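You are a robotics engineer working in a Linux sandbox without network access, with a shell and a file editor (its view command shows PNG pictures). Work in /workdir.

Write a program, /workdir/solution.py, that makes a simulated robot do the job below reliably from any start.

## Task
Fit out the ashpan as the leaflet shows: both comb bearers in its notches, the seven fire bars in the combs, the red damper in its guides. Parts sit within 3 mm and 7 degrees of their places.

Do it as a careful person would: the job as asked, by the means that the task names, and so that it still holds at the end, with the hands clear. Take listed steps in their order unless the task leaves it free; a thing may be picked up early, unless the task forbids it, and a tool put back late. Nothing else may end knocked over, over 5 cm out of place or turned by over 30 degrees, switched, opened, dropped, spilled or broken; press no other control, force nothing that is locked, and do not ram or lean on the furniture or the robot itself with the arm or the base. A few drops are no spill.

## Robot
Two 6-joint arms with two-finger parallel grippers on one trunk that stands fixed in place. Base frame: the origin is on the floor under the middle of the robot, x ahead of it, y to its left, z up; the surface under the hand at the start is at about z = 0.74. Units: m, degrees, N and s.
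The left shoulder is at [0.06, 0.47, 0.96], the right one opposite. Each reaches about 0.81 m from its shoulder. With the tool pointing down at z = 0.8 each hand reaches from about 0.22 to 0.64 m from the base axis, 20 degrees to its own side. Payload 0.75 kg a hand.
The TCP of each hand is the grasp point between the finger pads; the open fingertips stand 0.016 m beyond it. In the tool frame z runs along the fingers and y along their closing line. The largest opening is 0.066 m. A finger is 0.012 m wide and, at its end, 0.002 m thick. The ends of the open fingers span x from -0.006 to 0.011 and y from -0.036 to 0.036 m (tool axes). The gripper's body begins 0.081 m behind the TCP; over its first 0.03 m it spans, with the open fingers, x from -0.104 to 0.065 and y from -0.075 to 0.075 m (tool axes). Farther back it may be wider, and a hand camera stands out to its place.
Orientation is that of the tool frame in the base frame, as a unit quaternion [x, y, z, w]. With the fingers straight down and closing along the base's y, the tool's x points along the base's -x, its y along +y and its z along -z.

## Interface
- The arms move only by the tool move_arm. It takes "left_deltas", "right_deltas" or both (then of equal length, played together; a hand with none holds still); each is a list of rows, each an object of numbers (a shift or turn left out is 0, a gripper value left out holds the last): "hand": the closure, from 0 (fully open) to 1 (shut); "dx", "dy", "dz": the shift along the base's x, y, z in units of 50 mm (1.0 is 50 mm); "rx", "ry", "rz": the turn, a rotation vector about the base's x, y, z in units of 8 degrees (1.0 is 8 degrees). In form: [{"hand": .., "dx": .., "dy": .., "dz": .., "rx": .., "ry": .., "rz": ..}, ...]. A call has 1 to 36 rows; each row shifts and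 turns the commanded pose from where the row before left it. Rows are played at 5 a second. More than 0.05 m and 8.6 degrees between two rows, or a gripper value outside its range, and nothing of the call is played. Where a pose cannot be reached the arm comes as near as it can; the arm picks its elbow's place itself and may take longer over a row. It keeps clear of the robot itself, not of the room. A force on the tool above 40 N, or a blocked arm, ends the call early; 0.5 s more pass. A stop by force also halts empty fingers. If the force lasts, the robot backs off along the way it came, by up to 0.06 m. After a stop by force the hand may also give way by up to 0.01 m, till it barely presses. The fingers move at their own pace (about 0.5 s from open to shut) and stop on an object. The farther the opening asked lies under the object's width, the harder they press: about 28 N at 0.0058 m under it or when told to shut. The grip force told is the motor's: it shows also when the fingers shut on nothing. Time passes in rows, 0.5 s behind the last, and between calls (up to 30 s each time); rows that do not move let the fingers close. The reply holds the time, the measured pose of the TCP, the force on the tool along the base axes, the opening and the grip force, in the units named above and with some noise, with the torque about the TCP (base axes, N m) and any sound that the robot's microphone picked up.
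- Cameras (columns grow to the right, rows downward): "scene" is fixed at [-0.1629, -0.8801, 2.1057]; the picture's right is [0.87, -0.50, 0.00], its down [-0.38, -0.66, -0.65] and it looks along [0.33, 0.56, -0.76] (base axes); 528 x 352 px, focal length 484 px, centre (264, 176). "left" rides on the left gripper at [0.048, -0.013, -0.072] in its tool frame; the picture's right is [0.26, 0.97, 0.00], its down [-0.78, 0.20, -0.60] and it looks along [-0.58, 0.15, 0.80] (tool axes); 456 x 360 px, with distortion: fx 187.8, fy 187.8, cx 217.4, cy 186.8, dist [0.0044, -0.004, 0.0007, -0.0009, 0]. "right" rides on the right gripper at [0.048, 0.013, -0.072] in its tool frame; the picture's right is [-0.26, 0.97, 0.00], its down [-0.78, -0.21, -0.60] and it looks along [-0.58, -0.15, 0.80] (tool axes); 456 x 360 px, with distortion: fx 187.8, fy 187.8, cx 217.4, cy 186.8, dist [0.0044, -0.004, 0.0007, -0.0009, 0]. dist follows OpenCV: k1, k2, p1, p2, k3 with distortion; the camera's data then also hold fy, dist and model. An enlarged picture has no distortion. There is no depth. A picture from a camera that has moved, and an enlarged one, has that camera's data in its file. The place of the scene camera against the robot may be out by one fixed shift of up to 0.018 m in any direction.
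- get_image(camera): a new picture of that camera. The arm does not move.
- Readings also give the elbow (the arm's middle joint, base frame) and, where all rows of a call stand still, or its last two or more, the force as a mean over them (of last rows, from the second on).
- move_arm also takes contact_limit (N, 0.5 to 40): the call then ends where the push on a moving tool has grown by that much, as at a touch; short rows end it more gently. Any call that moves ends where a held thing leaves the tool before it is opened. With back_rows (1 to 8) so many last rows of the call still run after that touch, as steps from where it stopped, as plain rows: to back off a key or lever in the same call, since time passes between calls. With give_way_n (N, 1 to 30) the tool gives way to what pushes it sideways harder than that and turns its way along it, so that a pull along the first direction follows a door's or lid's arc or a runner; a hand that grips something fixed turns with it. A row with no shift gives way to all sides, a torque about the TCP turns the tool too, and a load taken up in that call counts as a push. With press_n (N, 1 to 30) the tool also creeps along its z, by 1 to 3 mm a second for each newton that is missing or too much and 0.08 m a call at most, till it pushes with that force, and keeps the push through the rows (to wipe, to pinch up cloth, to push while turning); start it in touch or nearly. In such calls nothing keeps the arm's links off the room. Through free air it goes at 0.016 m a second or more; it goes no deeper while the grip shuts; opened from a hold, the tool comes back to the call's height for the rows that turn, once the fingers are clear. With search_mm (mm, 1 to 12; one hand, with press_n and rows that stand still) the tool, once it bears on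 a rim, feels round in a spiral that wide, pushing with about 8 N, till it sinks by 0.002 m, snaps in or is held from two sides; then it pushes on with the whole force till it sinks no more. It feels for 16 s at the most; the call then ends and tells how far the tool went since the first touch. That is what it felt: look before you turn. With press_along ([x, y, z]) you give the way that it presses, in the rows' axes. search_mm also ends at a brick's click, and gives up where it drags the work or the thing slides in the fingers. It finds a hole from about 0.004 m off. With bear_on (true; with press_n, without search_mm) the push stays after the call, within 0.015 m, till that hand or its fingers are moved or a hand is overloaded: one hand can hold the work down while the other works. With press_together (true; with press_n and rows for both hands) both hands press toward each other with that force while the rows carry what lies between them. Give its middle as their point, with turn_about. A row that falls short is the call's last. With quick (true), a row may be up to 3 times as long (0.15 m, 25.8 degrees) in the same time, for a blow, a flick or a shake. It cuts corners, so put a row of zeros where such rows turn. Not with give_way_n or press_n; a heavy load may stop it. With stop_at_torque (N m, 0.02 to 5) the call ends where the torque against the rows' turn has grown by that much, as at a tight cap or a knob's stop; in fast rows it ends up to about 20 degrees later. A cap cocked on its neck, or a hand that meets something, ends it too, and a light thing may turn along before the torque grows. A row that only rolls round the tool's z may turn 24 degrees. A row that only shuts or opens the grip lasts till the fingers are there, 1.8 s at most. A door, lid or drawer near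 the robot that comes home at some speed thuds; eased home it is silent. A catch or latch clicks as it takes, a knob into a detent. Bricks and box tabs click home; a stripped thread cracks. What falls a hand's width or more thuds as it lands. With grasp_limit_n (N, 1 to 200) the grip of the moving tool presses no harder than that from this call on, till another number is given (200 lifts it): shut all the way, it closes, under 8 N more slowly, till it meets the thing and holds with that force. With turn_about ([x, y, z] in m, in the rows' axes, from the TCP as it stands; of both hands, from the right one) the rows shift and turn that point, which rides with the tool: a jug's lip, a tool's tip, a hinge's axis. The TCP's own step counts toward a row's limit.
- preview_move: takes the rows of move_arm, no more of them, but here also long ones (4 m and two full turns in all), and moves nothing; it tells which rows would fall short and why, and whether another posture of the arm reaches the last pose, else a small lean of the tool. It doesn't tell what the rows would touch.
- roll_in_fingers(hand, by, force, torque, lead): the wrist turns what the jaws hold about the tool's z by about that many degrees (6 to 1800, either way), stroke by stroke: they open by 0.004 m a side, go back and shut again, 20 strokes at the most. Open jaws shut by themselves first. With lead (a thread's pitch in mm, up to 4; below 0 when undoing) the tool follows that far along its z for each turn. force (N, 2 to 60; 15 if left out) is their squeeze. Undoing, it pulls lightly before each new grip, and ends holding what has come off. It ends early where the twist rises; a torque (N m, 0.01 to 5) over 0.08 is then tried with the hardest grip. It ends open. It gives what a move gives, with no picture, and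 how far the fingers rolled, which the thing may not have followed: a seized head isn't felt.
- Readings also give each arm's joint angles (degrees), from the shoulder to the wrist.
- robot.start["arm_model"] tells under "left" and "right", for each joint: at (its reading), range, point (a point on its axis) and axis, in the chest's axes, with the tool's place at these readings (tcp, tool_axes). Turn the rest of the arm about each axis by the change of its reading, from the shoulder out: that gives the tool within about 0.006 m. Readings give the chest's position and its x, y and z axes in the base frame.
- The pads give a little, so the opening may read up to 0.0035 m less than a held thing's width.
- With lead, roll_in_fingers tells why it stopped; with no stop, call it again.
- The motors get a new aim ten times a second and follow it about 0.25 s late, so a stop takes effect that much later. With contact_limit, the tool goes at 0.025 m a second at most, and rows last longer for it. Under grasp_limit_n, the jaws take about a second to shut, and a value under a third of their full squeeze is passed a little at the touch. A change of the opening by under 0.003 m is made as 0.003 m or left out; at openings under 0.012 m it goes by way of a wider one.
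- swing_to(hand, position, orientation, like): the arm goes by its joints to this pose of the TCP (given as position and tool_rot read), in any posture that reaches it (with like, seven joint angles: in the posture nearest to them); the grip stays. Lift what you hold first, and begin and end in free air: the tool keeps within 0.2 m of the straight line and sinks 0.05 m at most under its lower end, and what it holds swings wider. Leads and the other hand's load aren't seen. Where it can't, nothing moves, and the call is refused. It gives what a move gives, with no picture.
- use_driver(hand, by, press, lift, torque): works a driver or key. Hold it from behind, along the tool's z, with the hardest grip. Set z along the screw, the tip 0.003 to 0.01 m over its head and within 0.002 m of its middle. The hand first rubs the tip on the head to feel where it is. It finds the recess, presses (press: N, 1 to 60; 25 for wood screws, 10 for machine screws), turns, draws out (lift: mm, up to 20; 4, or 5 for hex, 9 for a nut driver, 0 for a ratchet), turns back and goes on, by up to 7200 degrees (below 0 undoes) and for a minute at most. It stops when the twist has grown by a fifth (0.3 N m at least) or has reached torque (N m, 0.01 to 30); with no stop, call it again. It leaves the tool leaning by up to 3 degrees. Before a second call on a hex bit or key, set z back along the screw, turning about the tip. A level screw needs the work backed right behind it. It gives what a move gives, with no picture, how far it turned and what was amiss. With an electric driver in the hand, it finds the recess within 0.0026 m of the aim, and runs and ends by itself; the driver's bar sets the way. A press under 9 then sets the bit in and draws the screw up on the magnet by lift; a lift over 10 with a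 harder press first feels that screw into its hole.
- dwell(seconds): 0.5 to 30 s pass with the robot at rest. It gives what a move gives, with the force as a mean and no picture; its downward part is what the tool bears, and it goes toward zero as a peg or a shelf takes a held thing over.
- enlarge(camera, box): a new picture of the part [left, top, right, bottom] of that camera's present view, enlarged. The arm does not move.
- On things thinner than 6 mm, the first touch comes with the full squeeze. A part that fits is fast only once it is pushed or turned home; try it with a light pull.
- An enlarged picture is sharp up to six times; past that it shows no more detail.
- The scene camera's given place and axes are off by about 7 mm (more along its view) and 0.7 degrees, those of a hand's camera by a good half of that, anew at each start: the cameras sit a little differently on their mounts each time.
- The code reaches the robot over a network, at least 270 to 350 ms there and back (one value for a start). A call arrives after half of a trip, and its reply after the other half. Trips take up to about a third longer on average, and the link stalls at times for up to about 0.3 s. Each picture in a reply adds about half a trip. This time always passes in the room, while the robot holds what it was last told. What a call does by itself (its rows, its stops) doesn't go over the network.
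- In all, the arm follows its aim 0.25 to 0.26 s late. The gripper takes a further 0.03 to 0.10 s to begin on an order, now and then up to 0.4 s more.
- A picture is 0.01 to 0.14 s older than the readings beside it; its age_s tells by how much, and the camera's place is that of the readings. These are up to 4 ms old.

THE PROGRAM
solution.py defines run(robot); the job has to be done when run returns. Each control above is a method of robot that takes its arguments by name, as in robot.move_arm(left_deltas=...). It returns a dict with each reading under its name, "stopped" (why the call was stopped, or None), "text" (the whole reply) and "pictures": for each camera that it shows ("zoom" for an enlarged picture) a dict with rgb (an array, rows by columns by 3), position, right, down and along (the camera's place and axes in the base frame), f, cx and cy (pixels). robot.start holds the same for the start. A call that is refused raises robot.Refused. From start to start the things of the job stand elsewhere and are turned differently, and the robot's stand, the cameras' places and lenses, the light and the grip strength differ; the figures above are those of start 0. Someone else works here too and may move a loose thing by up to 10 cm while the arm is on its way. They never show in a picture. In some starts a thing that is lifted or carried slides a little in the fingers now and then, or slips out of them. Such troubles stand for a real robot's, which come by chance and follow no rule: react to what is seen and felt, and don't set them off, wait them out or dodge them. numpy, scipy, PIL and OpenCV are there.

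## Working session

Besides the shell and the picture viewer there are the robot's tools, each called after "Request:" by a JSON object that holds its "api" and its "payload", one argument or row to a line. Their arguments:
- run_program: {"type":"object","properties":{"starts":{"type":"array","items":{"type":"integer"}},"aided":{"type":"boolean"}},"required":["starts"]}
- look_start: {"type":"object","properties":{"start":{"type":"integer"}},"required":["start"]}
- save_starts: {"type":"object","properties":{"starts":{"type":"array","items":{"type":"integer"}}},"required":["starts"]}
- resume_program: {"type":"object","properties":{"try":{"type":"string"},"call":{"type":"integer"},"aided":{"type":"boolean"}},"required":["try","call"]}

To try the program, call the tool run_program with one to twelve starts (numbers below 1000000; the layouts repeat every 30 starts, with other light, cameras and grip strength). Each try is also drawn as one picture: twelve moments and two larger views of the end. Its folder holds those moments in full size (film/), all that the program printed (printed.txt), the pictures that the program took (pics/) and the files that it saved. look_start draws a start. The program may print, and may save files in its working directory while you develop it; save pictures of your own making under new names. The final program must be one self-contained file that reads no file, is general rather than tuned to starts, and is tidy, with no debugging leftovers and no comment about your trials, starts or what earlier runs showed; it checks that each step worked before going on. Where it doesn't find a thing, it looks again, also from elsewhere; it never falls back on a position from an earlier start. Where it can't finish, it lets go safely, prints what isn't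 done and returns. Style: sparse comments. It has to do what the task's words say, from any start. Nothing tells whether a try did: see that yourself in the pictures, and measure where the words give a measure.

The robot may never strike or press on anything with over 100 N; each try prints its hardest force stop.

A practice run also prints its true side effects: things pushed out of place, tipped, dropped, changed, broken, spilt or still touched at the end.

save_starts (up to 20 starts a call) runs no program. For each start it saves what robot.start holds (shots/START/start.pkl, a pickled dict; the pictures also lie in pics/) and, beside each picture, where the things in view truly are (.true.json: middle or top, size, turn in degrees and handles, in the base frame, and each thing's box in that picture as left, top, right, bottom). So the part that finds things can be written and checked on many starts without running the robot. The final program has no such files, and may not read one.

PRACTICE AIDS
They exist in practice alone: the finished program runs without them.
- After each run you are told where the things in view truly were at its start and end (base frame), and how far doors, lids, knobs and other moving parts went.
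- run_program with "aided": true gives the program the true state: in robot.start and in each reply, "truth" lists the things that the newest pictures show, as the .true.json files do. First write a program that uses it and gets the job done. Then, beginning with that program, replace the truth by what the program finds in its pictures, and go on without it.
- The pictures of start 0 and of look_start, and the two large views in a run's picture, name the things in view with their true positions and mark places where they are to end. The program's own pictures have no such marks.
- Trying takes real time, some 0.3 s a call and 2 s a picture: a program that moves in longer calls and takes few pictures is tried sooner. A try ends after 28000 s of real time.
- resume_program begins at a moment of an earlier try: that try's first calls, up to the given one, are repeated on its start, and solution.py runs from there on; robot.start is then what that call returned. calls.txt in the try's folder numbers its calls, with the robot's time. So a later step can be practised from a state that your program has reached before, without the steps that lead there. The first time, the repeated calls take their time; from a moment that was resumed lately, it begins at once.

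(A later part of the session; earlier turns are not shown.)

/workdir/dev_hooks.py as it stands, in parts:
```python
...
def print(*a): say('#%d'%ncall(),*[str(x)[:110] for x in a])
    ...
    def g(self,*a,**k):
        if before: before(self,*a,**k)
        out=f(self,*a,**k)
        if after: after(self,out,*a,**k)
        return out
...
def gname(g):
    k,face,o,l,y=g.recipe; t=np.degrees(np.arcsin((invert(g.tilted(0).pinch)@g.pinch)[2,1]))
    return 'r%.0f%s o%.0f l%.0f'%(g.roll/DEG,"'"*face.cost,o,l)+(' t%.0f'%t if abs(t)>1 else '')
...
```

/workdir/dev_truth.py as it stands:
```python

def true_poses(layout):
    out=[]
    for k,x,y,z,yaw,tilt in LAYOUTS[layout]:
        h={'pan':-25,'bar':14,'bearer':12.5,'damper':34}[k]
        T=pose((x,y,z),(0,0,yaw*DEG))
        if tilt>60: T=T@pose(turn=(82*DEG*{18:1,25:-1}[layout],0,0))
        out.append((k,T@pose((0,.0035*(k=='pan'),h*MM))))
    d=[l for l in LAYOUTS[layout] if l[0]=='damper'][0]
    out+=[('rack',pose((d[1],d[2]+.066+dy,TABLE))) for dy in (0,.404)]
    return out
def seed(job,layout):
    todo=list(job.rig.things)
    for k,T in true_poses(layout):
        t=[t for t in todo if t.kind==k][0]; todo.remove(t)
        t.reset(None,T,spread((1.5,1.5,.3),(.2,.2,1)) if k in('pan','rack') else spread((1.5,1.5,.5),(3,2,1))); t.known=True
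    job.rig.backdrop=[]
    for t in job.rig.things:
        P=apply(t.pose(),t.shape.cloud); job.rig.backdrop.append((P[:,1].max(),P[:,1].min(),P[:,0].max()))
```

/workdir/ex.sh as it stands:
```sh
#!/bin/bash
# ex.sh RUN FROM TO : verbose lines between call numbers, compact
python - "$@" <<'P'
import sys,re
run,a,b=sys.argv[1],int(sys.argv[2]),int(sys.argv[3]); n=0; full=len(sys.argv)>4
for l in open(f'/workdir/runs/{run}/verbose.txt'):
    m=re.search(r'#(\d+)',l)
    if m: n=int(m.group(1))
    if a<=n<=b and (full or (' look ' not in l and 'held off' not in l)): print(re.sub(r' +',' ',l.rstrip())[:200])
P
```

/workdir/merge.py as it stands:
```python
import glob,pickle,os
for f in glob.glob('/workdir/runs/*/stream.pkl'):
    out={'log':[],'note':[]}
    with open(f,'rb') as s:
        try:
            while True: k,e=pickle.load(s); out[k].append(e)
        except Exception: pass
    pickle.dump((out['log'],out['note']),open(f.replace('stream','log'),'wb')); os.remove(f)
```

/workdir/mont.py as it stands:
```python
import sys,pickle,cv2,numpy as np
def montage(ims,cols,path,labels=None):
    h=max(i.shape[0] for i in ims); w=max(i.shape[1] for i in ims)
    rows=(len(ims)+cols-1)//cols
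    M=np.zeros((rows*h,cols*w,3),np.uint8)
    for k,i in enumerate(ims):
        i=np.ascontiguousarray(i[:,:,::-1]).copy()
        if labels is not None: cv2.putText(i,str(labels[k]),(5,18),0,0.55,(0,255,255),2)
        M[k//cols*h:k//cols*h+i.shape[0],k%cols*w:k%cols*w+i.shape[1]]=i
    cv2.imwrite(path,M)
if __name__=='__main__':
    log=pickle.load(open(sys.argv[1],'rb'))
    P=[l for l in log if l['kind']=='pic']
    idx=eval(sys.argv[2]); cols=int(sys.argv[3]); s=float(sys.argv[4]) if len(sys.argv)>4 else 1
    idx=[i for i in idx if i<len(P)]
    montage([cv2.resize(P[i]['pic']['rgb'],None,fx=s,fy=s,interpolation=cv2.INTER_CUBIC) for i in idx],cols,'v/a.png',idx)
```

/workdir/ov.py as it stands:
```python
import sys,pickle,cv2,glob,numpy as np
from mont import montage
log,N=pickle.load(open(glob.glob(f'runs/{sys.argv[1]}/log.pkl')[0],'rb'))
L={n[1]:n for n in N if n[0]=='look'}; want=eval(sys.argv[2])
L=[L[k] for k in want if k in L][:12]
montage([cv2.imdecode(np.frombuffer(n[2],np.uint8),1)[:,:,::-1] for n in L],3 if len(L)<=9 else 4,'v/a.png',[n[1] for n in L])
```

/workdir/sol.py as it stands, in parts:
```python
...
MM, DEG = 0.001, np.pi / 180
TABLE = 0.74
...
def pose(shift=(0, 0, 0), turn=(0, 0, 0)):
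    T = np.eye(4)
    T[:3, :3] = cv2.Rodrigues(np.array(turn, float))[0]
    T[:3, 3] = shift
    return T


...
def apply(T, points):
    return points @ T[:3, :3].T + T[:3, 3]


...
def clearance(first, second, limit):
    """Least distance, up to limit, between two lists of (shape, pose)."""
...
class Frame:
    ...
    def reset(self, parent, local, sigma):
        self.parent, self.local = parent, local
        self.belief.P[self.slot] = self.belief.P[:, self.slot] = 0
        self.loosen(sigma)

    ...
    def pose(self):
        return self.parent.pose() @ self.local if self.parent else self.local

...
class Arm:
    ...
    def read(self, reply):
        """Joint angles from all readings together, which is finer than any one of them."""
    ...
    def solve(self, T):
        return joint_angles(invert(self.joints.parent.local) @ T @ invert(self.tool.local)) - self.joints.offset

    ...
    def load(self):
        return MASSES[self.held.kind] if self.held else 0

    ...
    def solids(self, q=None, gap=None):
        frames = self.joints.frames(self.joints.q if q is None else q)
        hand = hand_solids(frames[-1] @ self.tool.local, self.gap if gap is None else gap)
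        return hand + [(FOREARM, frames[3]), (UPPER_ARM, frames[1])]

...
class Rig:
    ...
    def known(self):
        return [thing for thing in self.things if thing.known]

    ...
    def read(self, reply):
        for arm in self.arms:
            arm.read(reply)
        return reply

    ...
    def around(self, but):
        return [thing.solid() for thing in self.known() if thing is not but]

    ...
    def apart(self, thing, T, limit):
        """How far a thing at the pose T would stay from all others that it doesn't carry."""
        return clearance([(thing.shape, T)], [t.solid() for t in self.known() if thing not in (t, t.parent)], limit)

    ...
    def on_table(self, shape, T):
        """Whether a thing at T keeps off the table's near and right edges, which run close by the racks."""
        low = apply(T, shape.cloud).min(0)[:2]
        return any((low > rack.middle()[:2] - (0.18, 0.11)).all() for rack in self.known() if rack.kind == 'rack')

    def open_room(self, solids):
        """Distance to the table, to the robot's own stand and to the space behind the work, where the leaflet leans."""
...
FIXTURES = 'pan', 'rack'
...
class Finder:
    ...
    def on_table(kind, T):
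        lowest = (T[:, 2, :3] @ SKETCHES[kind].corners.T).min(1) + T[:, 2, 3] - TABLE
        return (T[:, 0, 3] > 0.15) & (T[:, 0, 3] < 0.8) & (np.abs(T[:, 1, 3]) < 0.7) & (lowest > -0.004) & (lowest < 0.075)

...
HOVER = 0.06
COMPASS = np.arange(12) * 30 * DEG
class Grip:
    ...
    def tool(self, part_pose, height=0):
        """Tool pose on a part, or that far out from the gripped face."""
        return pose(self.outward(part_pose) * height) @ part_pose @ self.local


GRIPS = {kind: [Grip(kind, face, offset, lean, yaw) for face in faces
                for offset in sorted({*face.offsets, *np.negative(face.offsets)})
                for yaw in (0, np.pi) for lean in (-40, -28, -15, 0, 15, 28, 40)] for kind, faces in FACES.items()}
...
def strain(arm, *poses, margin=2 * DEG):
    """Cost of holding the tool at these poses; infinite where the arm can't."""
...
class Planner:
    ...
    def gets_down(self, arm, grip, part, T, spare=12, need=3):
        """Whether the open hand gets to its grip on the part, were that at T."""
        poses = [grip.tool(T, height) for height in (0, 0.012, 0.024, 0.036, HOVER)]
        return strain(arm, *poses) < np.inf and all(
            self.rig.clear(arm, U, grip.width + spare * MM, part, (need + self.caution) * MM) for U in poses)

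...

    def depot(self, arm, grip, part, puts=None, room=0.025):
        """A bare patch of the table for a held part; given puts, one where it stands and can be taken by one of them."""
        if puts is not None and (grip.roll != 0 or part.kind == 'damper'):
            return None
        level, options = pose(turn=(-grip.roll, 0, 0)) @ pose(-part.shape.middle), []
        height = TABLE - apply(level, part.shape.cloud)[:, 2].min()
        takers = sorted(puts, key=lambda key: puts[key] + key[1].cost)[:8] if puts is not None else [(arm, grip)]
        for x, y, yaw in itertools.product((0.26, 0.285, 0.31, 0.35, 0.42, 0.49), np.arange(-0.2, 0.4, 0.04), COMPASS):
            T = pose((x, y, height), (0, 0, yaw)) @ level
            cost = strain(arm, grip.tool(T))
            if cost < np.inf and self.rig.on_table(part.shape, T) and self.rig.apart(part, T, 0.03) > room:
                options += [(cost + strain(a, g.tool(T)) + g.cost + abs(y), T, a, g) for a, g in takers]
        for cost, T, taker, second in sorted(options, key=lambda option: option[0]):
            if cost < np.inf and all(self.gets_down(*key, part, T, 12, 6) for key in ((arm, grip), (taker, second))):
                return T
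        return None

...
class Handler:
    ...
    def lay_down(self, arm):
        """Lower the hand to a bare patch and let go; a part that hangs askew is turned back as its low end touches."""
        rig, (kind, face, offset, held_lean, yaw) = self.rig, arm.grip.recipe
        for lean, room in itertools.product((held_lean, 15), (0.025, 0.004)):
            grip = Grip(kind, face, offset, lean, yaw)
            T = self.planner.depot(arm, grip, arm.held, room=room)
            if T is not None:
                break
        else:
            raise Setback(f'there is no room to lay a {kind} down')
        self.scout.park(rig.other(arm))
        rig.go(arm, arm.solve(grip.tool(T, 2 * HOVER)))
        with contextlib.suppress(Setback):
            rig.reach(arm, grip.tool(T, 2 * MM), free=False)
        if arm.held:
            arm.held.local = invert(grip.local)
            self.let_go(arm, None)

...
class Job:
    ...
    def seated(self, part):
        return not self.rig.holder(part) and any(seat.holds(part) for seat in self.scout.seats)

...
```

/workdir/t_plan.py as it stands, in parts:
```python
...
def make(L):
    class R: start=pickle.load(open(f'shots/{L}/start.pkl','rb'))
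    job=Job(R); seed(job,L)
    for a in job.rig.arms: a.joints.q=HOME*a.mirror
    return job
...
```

```bash
cd /workdir && cat > t_lay.py <<'E'
from t_plan import *
job=make(25); pl=job.planner; rig=job.rig
parts=[t for t in job.rig.known() if t.kind not in FIXTURES]
for seat in job.scout.seats[:9]:
    p=next(t for t in parts if t.kind==seat.kind and not job.seated(t)); p.reset(job.scout.pan,seat.locals[0],np.zeros(6))
for kind,roll,off in (('bar',82,0),('bearer',90,10.5)):
    part=next(t for t in parts if t.kind==kind); arm=job.rig.arms[1]
    grip=next(g for g in GRIPS[kind] if g.recipe[1].roll==roll and g.recipe[2:]==(off,15,0))
    level=pose(turn=(-grip.roll,0,0))@pose(-part.shape.middle); height=TABLE-apply(level,part.shape.cloud)[:,2].min()
    for x,y,yaw in itertools.product((0.26,0.285,0.31,0.35,0.42,0.49),np.arange(-0.2,0.4,0.04),COMPASS):
        T=pose((x,y,height),(0,0,yaw))@level
        if strain(arm,grip.tool(T))<np.inf and rig.on_table(part.shape,T) and rig.apart(part,T,.03)>.004:
            U=grip.tool(T); s=arm.solids(arm.solve(U),grip.width+.012)
            print(kind,x,round(y,2),round(yaw/DEG),round(rig.open_room(s[:5])/MM,1),round(clearance(s,rig.around(part),.01)/MM,1),strain(arm,grip.tool(T,HOVER)).round(1) if strain(arm,grip.tool(T,HOVER))<9e9 else 'inf',end=' | ')
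    print()
E
timeout 100 python3 t_lay.py | cut -c1-1500
```

```text
bar 0.26 -0.2 90 -0.3 10.0 0.0 | bar 0.26 -0.2 270 0.3 10.0 0.5 | bar 0.26 -0.16 90 -0.3 10.0 0.0 | bar 0.26 -0.16 270 0.3 10.0 0.4 | bar 0.26 -0.12 90 -0.3 6.8 0.1 | bar 0.26 -0.12 270 0.3 10.0 0.3 | bar 0.26 -0.08 90 -0.3 3.8 0.1 | bar 0.26 -0.08 270 0.3 10.0 0.3 | bar 0.26 -0.04 90 -0.3 0.6 0.2 | bar 0.26 -0.04 270 0.3 6.3 0.3 | bar 0.26 -0.04 300 2.7 -4.1 0.1 | bar 0.26 0.0 90 -0.3 -2.3 0.6 | bar 0.26 0.0 270 0.3 3.8 0.3 | bar 0.26 0.0 300 2.7 -6.5 0.1 | bar 0.26 0.04 270 0.3 0.2 0.4 | bar 0.26 0.08 270 0.3 -3.5 0.6 | bar 0.26 0.12 270 0.3 6.8 1.1 | bar 0.285 -0.2 90 2.7 5.0 0.0 | bar 0.285 -0.2 270 2.7 3.6 0.4 | bar 0.285 -0.16 90 2.7 3.6 0.0 | bar 0.285 -0.16 270 2.7 3.6 0.3 | bar 0.285 -0.12 90 2.7 -9.1 0.1 | bar 0.285 -0.12 270 2.7 3.6 0.3 | bar 0.285 -0.08 90 2.7 -14.7 0.1 | bar 0.285 -0.08 270 2.7 -7.9 0.2 | bar 0.285 -0.04 90 2.7 -15.4 0.2 | bar 0.285 -0.04 120 0.8 -8.3 0.2 | bar 0.285 -0.04 270 2.7 -13.9 0.2 | bar 0.285 0.0 90 2.7 -16.0 0.8 | bar 0.285 0.0 270 2.7 -15.4 0.2 | bar 0.285 0.04 270 2.7 -15.1 0.3 | bar 0.285 0.08 270 2.7 -14.6 0.5 | bar 0.285 0.12 270 2.7 -1.9 1.3 | bar 0.49 -0.2 90 2.7 -3.5 0.3 | bar 0.49 -0.2 270 2.7 -5.1 0.1 | 
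bearer 0.26 -0.2 90 0.0 10.0 0.0 | bearer 0.26 -0.2 270 -0.0 10.0 0.5 | bearer 0.26 -0.16 90 0.0 10.0 0.0 | bearer 0.26 -0.16 270 -0.0 10.0 0.4 | bearer 0.26 -0.12 90 0.0 8.5 0.1 | bearer 0.26 -0.12 270 -0.0 10.0 0.3 | bearer 0.26 -0.08 90 0.0 4.4 0.1 | bearer 0.26 -0.08 270 0.0 9.2 0.3 | bearer 0.26 -0.04 90 0.0 2.7 0.2 | bearer 0.26 -0.04 270 0.0 6.6 0.3 | bearer 0.26 0.0 90 0.0 -0.8 0.4 | bearer 0.26 0.0 270 0.0 4.0 0.3 | bearer 0.26 0.04 270 -0.0 0.5 0.4 | bearer 0.26 0.08 270 0.0 -3.2 0.7 | bearer 0.26 0.12 270 -0.0 10.0 1.5 | bearer 0.285 -0.2 90 3.0 4.1 0.0 | bearer 0.285 -0.2 270 3.0 4.1 0.4 | bearer 0.285 -0.16 90 3.0 4.1 0.0 | bearer 0.285 -0.16 270 3.0 5.7 0.3 | bearer 0.285 -0.12 90 3.0 -0.3 0.1 | bearer 0.285 -0.12 270 3.0 4.1 0.3 | bearer 0.285 -0.08 90 3.0 -12.4 0.1 | bearer 0.285 -0.08 270 3.0 -9.7 0.2 | bearer 0.285 -0.04 90 3.0 -15.8 0.2 | bearer 0.285 -0.04 270 3.0 -13.8 0.2 | bearer 0.285 0.0 90 3.0 -16.0 0.6 | bearer 0.285 0.0 270 3.0 -14.9 0.3 | bearer 0.285 0.04 270 3.0 -15.0 0.4 | bearer 0.285 0.08 270 3.0 -12.8 0.6 | bearer 0.49 -0.2 90 3.0 -4.2 0.2 | bearer 0.49 -0.2 270 3.0 -4.2 0.1 | 
```

```bash
cd /workdir && python3 - <<'E'
p='lib/g_plan.py'
s=open(p).read()
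s=s.replace("puts=None, room=0.025):","puts=None, room=24):").replace("self.rig.apart(part, T, 0.03) > room:","self.rig.apart(part, T, 0.03) > room * MM:")
old="""            if cost < np.inf and all(self.gets_down(*key, part, T, 12, 6) for key in ((arm, grip), (taker, second))):"""
new="""            if cost < np.inf and all(self.gets_down(*key, part, T, 12, room / 4) for key in ((arm, grip), (taker, second))):"""
assert old in s; s=s.replace(old,new); open(p,'w').write(s)
p='lib/j_job.py'
s=open(p).read(); s=s.replace("(held_lean, 15), (0.025, 0.004))","(held_lean, 15), (24, 8))"); open(p,'w').write(s)
E
./mk.sh; awk 'length>124' sol.py; cat > t_lay.py <<'E'
from t_plan import *
job=make(25); pl=job.planner
parts=[t for t in job.rig.known() if t.kind not in FIXTURES]
for seat in job.scout.seats[:9]:
    p=next(t for t in parts if t.kind==seat.kind and not job.seated(t)); p.reset(job.scout.pan,seat.locals[0],np.zeros(6))
for kind in ('damper','bar','bearer'):
    part=next(t for t in parts if t.kind==kind); arm=job.rig.arms[1]
    print(kind,[gname(g) for g in GRIPS[kind] if g.recipe[3]==15 and g.cost<2.5 and g.recipe[4]==0 and pl.depot(arm,g,part,room=8) is None],flush=True)
E
timeout 100 python3 t_lay.py & timeout 200 python3 t_plan.py "[25,27]" | cut -c1-400; wait; diff -r old032_lib lib | grep -c "^>"; ./mk.sh dev_hooks.py devlog.py
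```

```text
damper []
bar []
bearer []
25 22s r o-21 l28 | r o0 l15 | r o0 l15 | l o15 l28 | l o0 l28 | l o0 l15 | l o0 l15 | l o0 l15 | DRAG r at [  0.    -5.34 -13.25] by [-71.96   2.51   0.  ] 7s | r r82 o7 l0 => o28 l-40 | r o-8 l28
27 10s r o-21 l28 | r o0 l15 | r o0 l15 | r o0 l15 | l o0 l15 -table(0.28 0.04)-> r o0 l15 | l o0 l15 -table(0.28 0.00)-> r o0 l15 | l o0 l40 | l o0 l28 | l o0 l28 | r o-8 l40
38
```

Request:
{"api": "run_program", "payload": {
  "starts": [600025,431155,722215,268375,345678,871208]
}}

```text
start 600025: the program ran to its end; ended at 806 s after 458 calls; force stops 0; side effects: none; picture: runs/034_start600025/film.png
truly, at the start (base frame, m): ashpan middle [0.412, -0.001, 0.765], turned 96.0 degrees; comb bearer middle [0.395, -0.207, 0.775], turned 0.0 degrees; comb bearer middle [0.395, -0.24, 0.775], turned 0.0 degrees; fire bar middle [0.436, 0.368, 0.754], turned 173.0 degrees; fire bar middle [0.395, 0.23, 0.764], turned 0.0 degrees; fire bar middle [0.395, 0.197, 0.764], turned 0.0 degrees; fire bar middle [0.395, 0.164, 0.764], turned 0.0 degrees; fire bar middle [0.395, 0.131, 0.764], turned 0.0 degrees; fire bar middle [0.373, -0.113, 0.744], turned 1.0 degrees; fire bar middle [0.395, -0.174, 0.764], turned 0.0 degrees; damper slide middle [0.395, -0.273, 0.782], turned 0.0 degrees; firegrate leaflet middle [0.706, 0.077, 0.873], turned -101.0 degrees
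truly, at the end (base frame, m): ashpan middle [0.412, -0.001, 0.765], turned 96.0 degrees; comb bearer middle [0.345, -0.009, 0.782], turned -84.0 degrees; comb bearer middle [0.474, 0.004, 0.782], turned -84.0 degrees; fire bar middle [0.405, 0.039, 0.788], turned 6.0 degrees; fire bar middle [0.407, 0.018, 0.788], turned -174.0 degrees; fire bar middle [0.409, -0.003, 0.788], turned -174.0 degrees; fire bar middle [0.412, -0.024, 0.788], turned -174.0 degrees; fire bar middle [0.414, -0.045, 0.788], turned 6.0 degrees; fire bar middle [0.402, 0.06, 0.788], turned -174.0 degrees; fire bar middle [0.415, -0.066, 0.788], turned -174.0 degrees; damper slide middle [0.502, 0.008, 0.778], turned -84.0 degrees; scrap tray middle [0.575, 0.57, 0.754], turned -90.0 degrees
DRAG #291 bar5 right [ 375. -115.  744.] [-83.  -0.   1.] at [ 20.  -5. -13.] by [-72.   3.   0.]
#306 Looking again: a bar had to be slid clear
DRAG #328 bar5 right [ 335. -107.  744.] [ 82.  -0. 179.] at [ 40.   4. -13.] by [-32.  -1.   0.]
#342 Looking again: a bar had to be slid clear
#458 All parts are in their places.

start 431155: the program ran to its end; ended at 1033 s after 539 calls; force stops 1, the hardest at 40 N; side effects: none; picture: runs/034_start431155/film.png
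truly, at the start (base frame, m): ashpan middle [0.412, -0.001, 0.765], turned 96.0 degrees; comb bearer middle [0.395, -0.207, 0.775], turned 0.0 degrees; comb bearer middle [0.395, -0.24, 0.775], turned 0.0 degrees; fire bar middle [0.436, 0.369, 0.754], turned 173.0 degrees; fire bar middle [0.395, 0.23, 0.764], turned 0.0 degrees; fire bar middle [0.395, 0.197, 0.764], turned 0.0 degrees; fire bar middle [0.395, 0.164, 0.764], turned 0.0 degrees; fire bar middle [0.395, 0.131, 0.764], turned 0.0 degrees; fire bar middle [0.373, -0.113, 0.744], turned 1.0 degrees; fire bar middle [0.395, -0.174, 0.764], turned 0.0 degrees; damper slide middle [0.395, -0.273, 0.782], turned 0.0 degrees; firegrate leaflet middle [0.706, 0.077, 0.873], turned -101.0 degrees
truly, at the end (base frame, m): ashpan middle [0.412, -0.001, 0.765], turned 96.0 degrees; comb bearer middle [0.344, -0.009, 0.782], turned -84.0 degrees; comb bearer middle [0.474, 0.004, 0.782], turned -84.0 degrees; fire bar middle [0.45, 0.177, 0.762], turned 90.0 degrees; fire bar middle [0.407, 0.018, 0.788], turned -174.0 degrees; fire bar middle [0.409, -0.003, 0.788], turned -174.0 degrees; fire bar middle [0.411, -0.024, 0.788], turned -174.0 degrees; fire bar middle [0.413, -0.044, 0.788], turned 6.0 degrees; fire bar middle [0.373, -0.113, 0.744], turned 1.0 degrees; fire bar middle [0.416, -0.066, 0.788], turned -174.0 degrees; damper slide middle [0.395, -0.273, 0.782], turned 0.0 degrees; scrap tray middle [0.575, 0.57, 0.754], turned -90.0 degrees
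#91 Looking again: a part has slipped from the fingers
#304 Looking again: a part has slipped from the fingers
#332 Looking again: stopped in row 5 (left hand): the force on the tool passed its limit at 40 N (the readings are from after the 
#355 Looking again: a bar is not where it was expected
#380 Looking again: a bar is not where it was expected
#406 Looking again: a bar is not where it was expected
#432 Looking again: a bar is not where it was expected
#454 Looking again: the left arm finds no clear way
#474 Looking again: the left arm finds no clear way
#494 Looking again: the left arm finds no clear way
#514 Looking again: the left arm finds no clear way
#534 Looking again: the left arm finds no clear way
#539 Not done: fire bar 6, fire bar 7, damper

start 722215: the program ran to its end; ended at 807 s after 466 calls; force stops 0; side effects: none; picture: runs/034_start722215/film.png
truly, at the start (base frame, m): ashpan middle [0.412, -0.001, 0.765], turned 96.0 degrees; comb bearer middle [0.395, -0.207, 0.775], turned 0.0 degrees; comb bearer middle [0.395, -0.24, 0.775], turned 0.0 degrees; fire bar middle [0.436, 0.368, 0.754], turned 173.0 degrees; fire bar middle [0.395, 0.23, 0.764], turned 0.0 degrees; fire bar middle [0.395, 0.197, 0.764], turned 0.0 degrees; fire bar middle [0.395, 0.164, 0.764], turned 0.0 degrees; fire bar middle [0.395, 0.131, 0.764], turned 0.0 degrees; fire bar middle [0.373, -0.113, 0.744], turned 1.0 degrees; fire bar middle [0.395, -0.174, 0.764], turned 0.0 degrees; damper slide middle [0.395, -0.273, 0.782], turned 0.0 degrees; firegrate leaflet middle [0.706, 0.077, 0.873], turned -101.0 degrees
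truly, at the end (base frame, m): ashpan middle [0.412, -0.001, 0.765], turned 96.0 degrees; comb bearer middle [0.344, -0.009, 0.782], turned -85.0 degrees; comb bearer middle [0.474, 0.004, 0.782], turned -84.0 degrees; fire bar middle [0.405, 0.039, 0.788], turned 6.0 degrees; fire bar middle [0.408, 0.018, 0.788], turned -174.0 degrees; fire bar middle [0.408, -0.003, 0.788], turned -174.0 degrees; fire bar middle [0.41, -0.024, 0.788], turned -174.0 degrees; fire bar middle [0.413, -0.044, 0.788], turned 6.0 degrees; fire bar middle [0.403, 0.06, 0.788], turned -174.0 degrees; fire bar middle [0.416, -0.066, 0.788], turned -174.0 degrees; damper slide middle [0.501, 0.007, 0.778], turned -84.0 degrees; scrap tray middle [0.575, 0.57, 0.754], turned -90.0 degrees
DRAG #299 bar5 right [ 375. -116.  744.] [-82.  -0.   1.] at [ 20.  -5. -13.] by [-72.   3.   0.]
#314 Looking again: a bar had to be slid clear
DRAG #336 bar5 right [ 333. -108.  743.] [ 82.  -0. 179.] at [ 40.   4. -13.] by [-24.   1.   0.]
#348 Looking again: a bar had to be slid clear
#466 All parts are in their places.

start 268375: the program ran to its end; ended at 931 s after 502 calls; force stops 0; side effects: none; picture: runs/034_start268375/film.png
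truly, at the start (base frame, m): ashpan middle [0.412, -0.001, 0.765], turned 96.0 degrees; comb bearer middle [0.395, -0.207, 0.775], turned 0.0 degrees; comb bearer middle [0.395, -0.24, 0.775], turned 0.0 degrees; fire bar middle [0.436, 0.368, 0.754], turned 173.0 degrees; fire bar middle [0.395, 0.23, 0.764], turned 0.0 degrees; fire bar middle [0.395, 0.197, 0.764], turned 0.0 degrees; fire bar middle [0.395, 0.164, 0.764], turned 0.0 degrees; fire bar middle [0.395, 0.131, 0.764], turned 0.0 degrees; fire bar middle [0.373, -0.113, 0.744], turned 1.0 degrees; fire bar middle [0.395, -0.174, 0.764], turned 0.0 degrees; damper slide middle [0.395, -0.273, 0.782], turned 0.0 degrees; firegrate leaflet middle [0.706, 0.077, 0.873], turned -101.0 degrees
truly, at the end (base frame, m): ashpan middle [0.413, 0.0, 0.765], turned 95.0 degrees; comb bearer middle [0.345, -0.008, 0.782], turned -85.0 degrees; comb bearer middle [0.474, 0.004, 0.782], turned -85.0 degrees; fire bar middle [0.406, 0.04, 0.788], turned 5.0 degrees; fire bar middle [0.408, 0.019, 0.788], turned -175.0 degrees; fire bar middle [0.41, -0.002, 0.788], turned -175.0 degrees; fire bar middle [0.411, -0.023, 0.788], turned -175.0 degrees; fire bar middle [0.413, -0.044, 0.788], turned 5.0 degrees; fire bar middle [0.404, 0.061, 0.788], turned -175.0 degrees; fire bar middle [0.417, -0.065, 0.788], turned -175.0 degrees; damper slide middle [0.503, 0.008, 0.778], turned -85.0 degrees; scrap tray middle [0.575, 0.57, 0.754], turned -90.0 degrees
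DRAG #297 bar5 right [ 375. -115.  744.] [-83.  -0.   1.] at [ 20.  -5. -13.] by [-72.   3.   0.]
#313 Looking again: a bar had to be slid clear
DRAG #335 bar5 right [ 349. -107.  744.] [-83.   0.   0.] at [-40.  -5. -13.] by [-40.   2.   0.]
#347 Looking again: a bar had to be slid clear
DRAG #368 bar5 right [ 330. -107.  744.] [ 83.  -0. 175.] at [ 40.   4. -13.] by [-24.   2.   0.]
#379 Looking again: a bar had to be slid clear
#502 All parts are in their places.

start 345678: the program ran to its end; ended at 1053 s after 596 calls; force stops 0; side effects: none; picture: runs/034_start345678/film.png
truly, at the start (base frame, m): ashpan middle [0.576, -0.008, 0.765], turned 5.0 degrees; comb bearer middle [0.445, -0.207, 0.775], turned 0.0 degrees; comb bearer middle [0.445, -0.24, 0.775], turned 0.0 degrees; fire bar middle [0.377, 0.294, 0.744], turned 179.0 degrees; fire bar middle [0.445, 0.23, 0.764], turned 0.0 degrees; fire bar middle [0.445, 0.197, 0.764], turned 0.0 degrees; fire bar middle [0.445, 0.164, 0.764], turned 0.0 degrees; fire bar middle [0.445, 0.131, 0.764], turned 0.0 degrees; fire bar middle [0.445, -0.141, 0.764], turned 0.0 degrees; fire bar middle [0.445, -0.174, 0.764], turned 0.0 degrees; damper slide middle [0.445, -0.273, 0.782], turned 0.0 degrees
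truly, at the end (base frame, m): ashpan middle [0.535, 0.001, 0.765], turned 27.0 degrees; comb bearer middle [0.562, -0.054, 0.782], turned -153.0 degrees; comb bearer middle [0.503, 0.062, 0.782], turned 27.0 degrees; fire bar middle [0.589, 0.032, 0.788], turned -63.0 degrees; fire bar middle [0.551, 0.013, 0.788], turned -63.0 degrees; fire bar middle [0.495, -0.016, 0.788], turned -63.0 degrees; fire bar middle [0.532, 0.005, 0.788], turned -63.0 degrees; fire bar middle [0.514, -0.006, 0.788], turned -63.0 degrees; fire bar middle [0.477, -0.025, 0.788], turned 117.0 degrees; fire bar middle [0.569, 0.024, 0.788], turned 117.0 degrees; damper slide middle [0.575, -0.078, 0.778], turned -153.0 degrees; scrap tray middle [0.625, 0.57, 0.754], turned -90.0 degrees
PULL #77 left r0 o-48 l28 [-43.  12.  24.]
#360 Looking again: the bar has shifted too far in the fingers
DRAG #412 bar5 left [376. 293. 745.] [ 83.   0. 179.] at [ 20.   4. -13.] by [-24.  -1.   0.]
#423 Looking again: a bar had to be slid clear
#528 Looking again: damper does not go down into its place
#596 All parts are in their places.

start 871208: the program ran to its end; ended at 818 s after 468 calls; force stops 0; side effects: none; picture: runs/034_start871208/film.png
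truly, at the start (base frame, m): ashpan middle [0.556, 0.036, 0.765], turned 68.0 degrees; comb bearer middle [0.516, -0.25, 0.752], turned -5.0 degrees; comb bearer middle [0.445, -0.19, 0.775], turned 0.0 degrees; fire bar middle [0.445, 0.313, 0.764], turned 0.0 degrees; fire bar middle [0.639, 0.359, 0.754], turned 20.0 degrees; fire bar middle [0.445, 0.247, 0.764], turned 0.0 degrees; fire bar middle [0.445, 0.214, 0.764], turned 0.0 degrees; fire bar middle [0.445, 0.181, 0.764], turned 0.0 degrees; fire bar middle [0.326, 0.031, 0.754], turned -87.0 degrees; fire bar middle [0.445, -0.124, 0.764], turned 0.0 degrees; damper slide middle [0.445, -0.223, 0.782], turned 0.0 degrees
truly, at the end (base frame, m): ashpan middle [0.511, 0.04, 0.765], turned 65.0 degrees; comb bearer middle [0.566, 0.013, 0.782], turned -115.0 degrees; comb bearer middle [0.449, 0.068, 0.782], turned 65.0 degrees; fire bar middle [0.498, 0.021, 0.788], turned 155.0 degrees; fire bar middle [0.49, 0.002, 0.788], turned -25.0 degrees; fire bar middle [0.506, 0.041, 0.788], turned 155.0 degrees; fire bar middle [0.481, -0.017, 0.788], turned 155.0 degrees; fire bar middle [0.517, 0.059, 0.788], turned -25.0 degrees; fire bar middle [0.525, 0.078, 0.788], turned -25.0 degrees; fire bar middle [0.534, 0.098, 0.788], turned 155.0 degrees; damper slide middle [0.592, 0.003, 0.778], turned 65.0 degrees; scrap tray middle [0.625, 0.62, 0.754], turned -90.0 degrees
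PULL #77 left r0 o36 l15 [-43.  -0.  -6.]
#468 All parts are in their places.
```

```bash
cd /workdir; python3 merge.py >/dev/null 2>&1; (python3 state.py 034_start431155 324 353 454 474 > /tmp/state.out 2>&1 &) ; ./ex.sh 034_start431155 296 540
```

```text
 #298 gap l 24.0 -> 24.4 0.1 t 525.6
 #299 reach l z 54.1 miss [-0.74 -0.28 -0.31] F [ 1.3 -0.1 1.1] gap 24.4
 #300 reach l z 34.1 miss [ 0.62 -0.21 0.79] F [ 0.4 -0.3 1.1] gap 24.4
 #301 gap l 0.0 -> 11.2 26.9 t 530.5
 #302 reach l z 94.8 miss [-0.92 0.94 0.01] F [ 0.1 1. -3.7] gap 11.2
 held [-0.28 0.06 -1.04 0.22 -0.25 0.2 ] doubt [1.29 0.17 0.73 1.77 0.7 0.15]
PUT #303 fire bar 6 left
!! #304 Looking again: a part has slipped from the fingers
BACK_OFF #304 left
BACK_OFF #304 right
 #305 gap l 66.0 -> 66.0 0.0 t 539.5
 #317 gap r 66.0 -> 66.0 0.0 t 558.8
 review pan0:0.75 bea3:0.67 bea4:0.63 bar5:nan bar6:0.88 bar7:0.80 bar8:0.88 bar9:0.94 bar10:0.85 dam12:nan
 adopt 1500 bar11 [448. 176. 760.] [-39. -1. -91.]
 review bar11:0.83
 searched; missing [] cpu 117 mem 501
 stock rac1 [399. 196. 754.] [ 0. -0. 180.] bar11 [449. 176. 760.] [-37. 1. -91.]
TAKE #323 bar11 left r0 o0 l28 t-32 gap 34 [449. 176. 760.] [-37. 1. -91.]
 #325 gap l 33.5 -> 33.8 0.0 t 582.0
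 #328 reach l z 56.5 miss [-1.31 0.77 -0.2 ] F [-0.1 1.1 0. ] gap 33.8
 #329 reach l z 56.5 miss [-0.84 0.59 -0.07] F [-2.6 0.9 0.8] gap 33.8
 #330 reach l z 36.5 miss [-0.74 0.87 0.09] F [0.2 0.3 1.5] gap 33.8
 #331 gap l 0.0 -> 18.4 27.0 t 597.7
!! #332 Looking again: stopped in row 5 (left hand): the force on the tool passed its limit at 40 N (the readings are from after the
BACK_OFF #332 left
 #334 reach l z 101.3 miss [ 0.38 -0.87 -0.15] F [-0.4 0. -2.3] gap 18.4
BACK_OFF #334 right
 review pan0:0.75 bea3:0.69 bea4:nan bar5:nan bar6:0.86 bar7:nan bar8:0.86 bar9:0.84 bar10:0.84 bar11:0.13 dam12:nan
 searched; missing [] cpu 119 mem 501
 stock rac1 [399. 196. 754.] [ 0. -0. 180.]
PUT #350 fire bar 6 left
 watch (array([-0.04, 0.79, -0.62]), np.float64(0.32))
 swing found [np.float64(0.05), np.float64(0.38)]
!! #355 Looking again: a bar is not where it was expected
BACK_OFF #355 left
BACK_OFF #355 right
 review pan0:0.78 bea3:0.64 bea4:0.72 bar5:0.82 bar6:0.86 bar7:0.84 bar8:0.88 bar9:0.87 bar10:0.90 bar11:0.15 dam12:nan
 searched; missing [] cpu 123 mem 501
 stock pan0 [416. -2. 765.] [-0. -0. 96.]
PUT #375 fire bar 6 left
 watch (array([-0.03, 0.78, -0.62]), np.float64(0.32))
 swing found [np.float64(0.09), np.float64(0.44)]
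!! #380 Looking again: a bar is not where it was expected
BACK_OFF #380 left
 #381 reach l z 178.0 miss [-0.32 1.65 -1.46] F [-0.6 0.7 -2.3] gap 18.4
BACK_OFF #381 right
 review pan0:0.78 bea3:0.65 bea4:0.72 bar5:0.84 bar6:0.87 bar7:0.83 bar8:0.87 bar9:0.86 bar10:0.90 bar11:0.19 dam12:nan
 searched; missing [] cpu 127 mem 501
 stock pan0 [416. -2. 765.] [-0. -0. 96.]
PUT #401 fire bar 6 left
 watch (array([-0.31, 0.72, -0.62]), np.float64(0.25))
 swing found [np.float64(0.22), np.float64(0.29)]
!! #406 Looking again: a bar is not where it was expected
BACK_OFF #406 left
 #407 reach l z 173.7 miss [ 0.43 1.58 -0.3 ] F [ 0.8 1.3 -1.5] gap 18.4
BACK_OFF #407 right
 review pan0:0.78 bea3:0.64 bea4:0.72 bar5:0.86 bar6:0.87 bar7:0.84 bar8:0.87 bar9:0.87 bar10:0.90 bar11:0.22 dam12:nan
 searched; missing [] cpu 131 mem 501
 stock pan0 [416. -2. 765.] [-0. -0. 96.]
PUT #427 fire bar 6 left
 watch (array([-0.31, 0.72, -0.62]), np.float64(0.25))
 swing found [np.float64(0.02), np.float64(0.4)]
!! #432 Looking again: a bar is not where it was expected
BACK_OFF #432 left
 #433 reach l z 174.0 miss [ 0.7 0.61 -1.67] F [ 0.2 -0.3 -2.2] gap 18.4
BACK_OFF #433 right
 review pan0:0.79 bea3:0.65 bea4:0.71 bar5:0.83 bar6:0.86 bar7:0.84 bar8:0.86 bar9:0.87 bar10:0.91 bar11:0.15 dam12:nan
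 searched; missing [] cpu 135 mem 501
 stock pan0 [416. -3. 765.] [-0. -0. 96.]
PUT #453 fire bar 6 left
!! #454 Looking again: the left arm finds no clear way
BACK_OFF #454 left
BACK_OFF #454 right
 review pan0:0.78 bea3:0.65 bea4:0.71 bar5:0.85 bar6:0.87 bar7:0.85 bar8:0.87 bar9:0.87 bar10:0.91 bar11:0.17 dam12:nan
 searched; missing [] cpu 140 mem 501
 stock pan0 [416. -2. 765.] [-0. -0. 96.]
PUT #473 fire bar 6 left
!! #474 Looking again: the left arm finds no clear way
BACK_OFF #474 left
BACK_OFF #474 right
 review pan0:0.78 bea3:0.64 bea4:0.72 bar5:0.85 bar6:0.87 bar7:0.83 bar8:0.87 bar9:0.87 bar10:0.91 bar11:0.17 dam12:nan
 searched; missing [] cpu 144 mem 501
 stock pan0 [416. -2. 765.] [-0. -0. 96.]
PUT #493 fire bar 6 left
!! #494 Looking again: the left arm finds no clear way
BACK_OFF #494 left
BACK_OFF #494 right
 review pan0:0.79 bea3:0.65 bea4:0.72 bar5:0.85 bar6:0.87 bar7:0.84 bar8:0.87 bar9:0.87 bar10:0.91 bar11:0.17 dam12:nan
 searched; missing [] cpu 147 mem 501
 stock pan0 [416. -2. 765.] [-0. -0. 96.]
PUT #513 fire bar 6 left
!! #514 Looking again: the left arm finds no clear way
BACK_OFF #514 left
BACK_OFF #514 right
 review pan0:0.77 bea3:0.64 bea4:0.72 bar5:0.86 bar6:0.87 bar7:0.84 bar8:0.86 bar9:0.86 bar10:0.91 bar11:0.17 dam12:nan
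 searched; missing [] cpu 152 mem 501
 stock pan0 [416. -2. 765.] [-0. -0. 96.]
PUT #533 fire bar 6 left
!! #534 Looking again: the left arm finds no clear way
BACK_OFF #534 left
LAY_DOWN #534 left
 #536 reach l z 34.3 miss [ 0.43 -0.18 0.1 ] F [ 0.5 -0.3 0.6] gap 18.4
 #537 gap l 24.4 -> 24.4 0.1 t 1027.2
 #538 reach l z 93.6 miss [-0.45 1.4 -3.19] F [-0.5 1. -2.1] gap 24.4
BACK_OFF #539 right
!! #539 Not done: fire bar 6, fire bar 7, damper
FINAL comb bearer 1 [-0.98 -0.69 0.41 -0.85 -0.14 0.07]
FINAL comb bearer 2 [ 0.9 -0.23 0.79 -0.16 -0.01 0.08]
FINAL fire bar 1 [-0.46 1.52 0.3 0.13 0.12 0.01]
FINAL fire bar 2 [ 0.24 -1.02 0.36 0.09 0.05 0.23]
FINAL fire bar 3 [-0.39 1.46 0.37 -0.15 -0.05 -0.03]
FINAL fire bar 4 [-0.03 1.45 0.31 0.1 -0.06 0.03]
FINAL fire bar 5 [ 0.75 -1.44 0.1 -0.03 -0.02 0.07]
FINAL fire bar 6 [ 0.75 -22.44 0.1 -0.03 -0.02 0.07]
FINAL fire bar 7 [ 0.75 -43.44 0.1 -0.03 -0.02 0.07]
FINAL damper [-269.56 134.28 3.95 -0.05 0.14 84.28]
cpu 155 mem 501
```

```bash
cd /workdir && python3 - <<'E'
import pickle,numpy as np
np.set_printoptions(precision=1,suppress=True,linewidth=200)
log,N=pickle.load(open('runs/034_start431155/log.pkl','rb'))
for i in list(range(330,336))+[352,353,354,355]:
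    r=log[i][2]
    print(i,log[i][0],np.array(r['left_position'])*1000,r['left_contact_force'],r['left_torque'],r['left_finger_gap'],r['left_grasp_force'])
print(log[332][2]['text'][:600])
print([n[1] for n in N if n[0]=='look' and 305<n[1]<357])
E
python3 ov.py 034_start431155 "[307,310,314,327,337,340,354,355,348]"
```

```text
330 move_arm [455.2 183.9 778.8] [0.2, 0.3, 1.5] [0.04, 0.04, -0.02] 0.0338 0.1
331 move_arm [458.5 183.9 778.4] [3.1, -0.9, 1.0] [0.01, -0.25, 0.04] 0.0184 27.0
332 move_arm [458.8 182.6 783.4] [-0.4, 0.4, 1.6] [-0.01, 0.05, 0.02] 0.0194 0.0
333 swing_to [458.8 181.8 783.6] [1.7, 0.8, -0.7] [0.0, 0.08, -0.03] 0.0184 0.4
334 move_arm [458.8 182.2 843.3] [-0.4, 0.0, -2.3] [-0.03, -0.04, 0.0] 0.0184 0.2
335 move_arm [433.3 235.  935.3] [2.7, -1.1, -1.2] [0.0, 0.04, 0.04] 0.0184 0.1
352 move_arm [400.3  45.6 857.6] [-2.3, 4.0, 0.6] [-0.01, 0.04, 0.06] 0.0184 0.1
353 move_arm [400.4  44.9 857.9] [-1.9, 3.9, 1.0] [-0.03, 0.01, 0.04] 0.0184 0.1Traceback (most recent call last):
  File "<stdin>", line 6, in <module>
KeyError: 'left_position'
```

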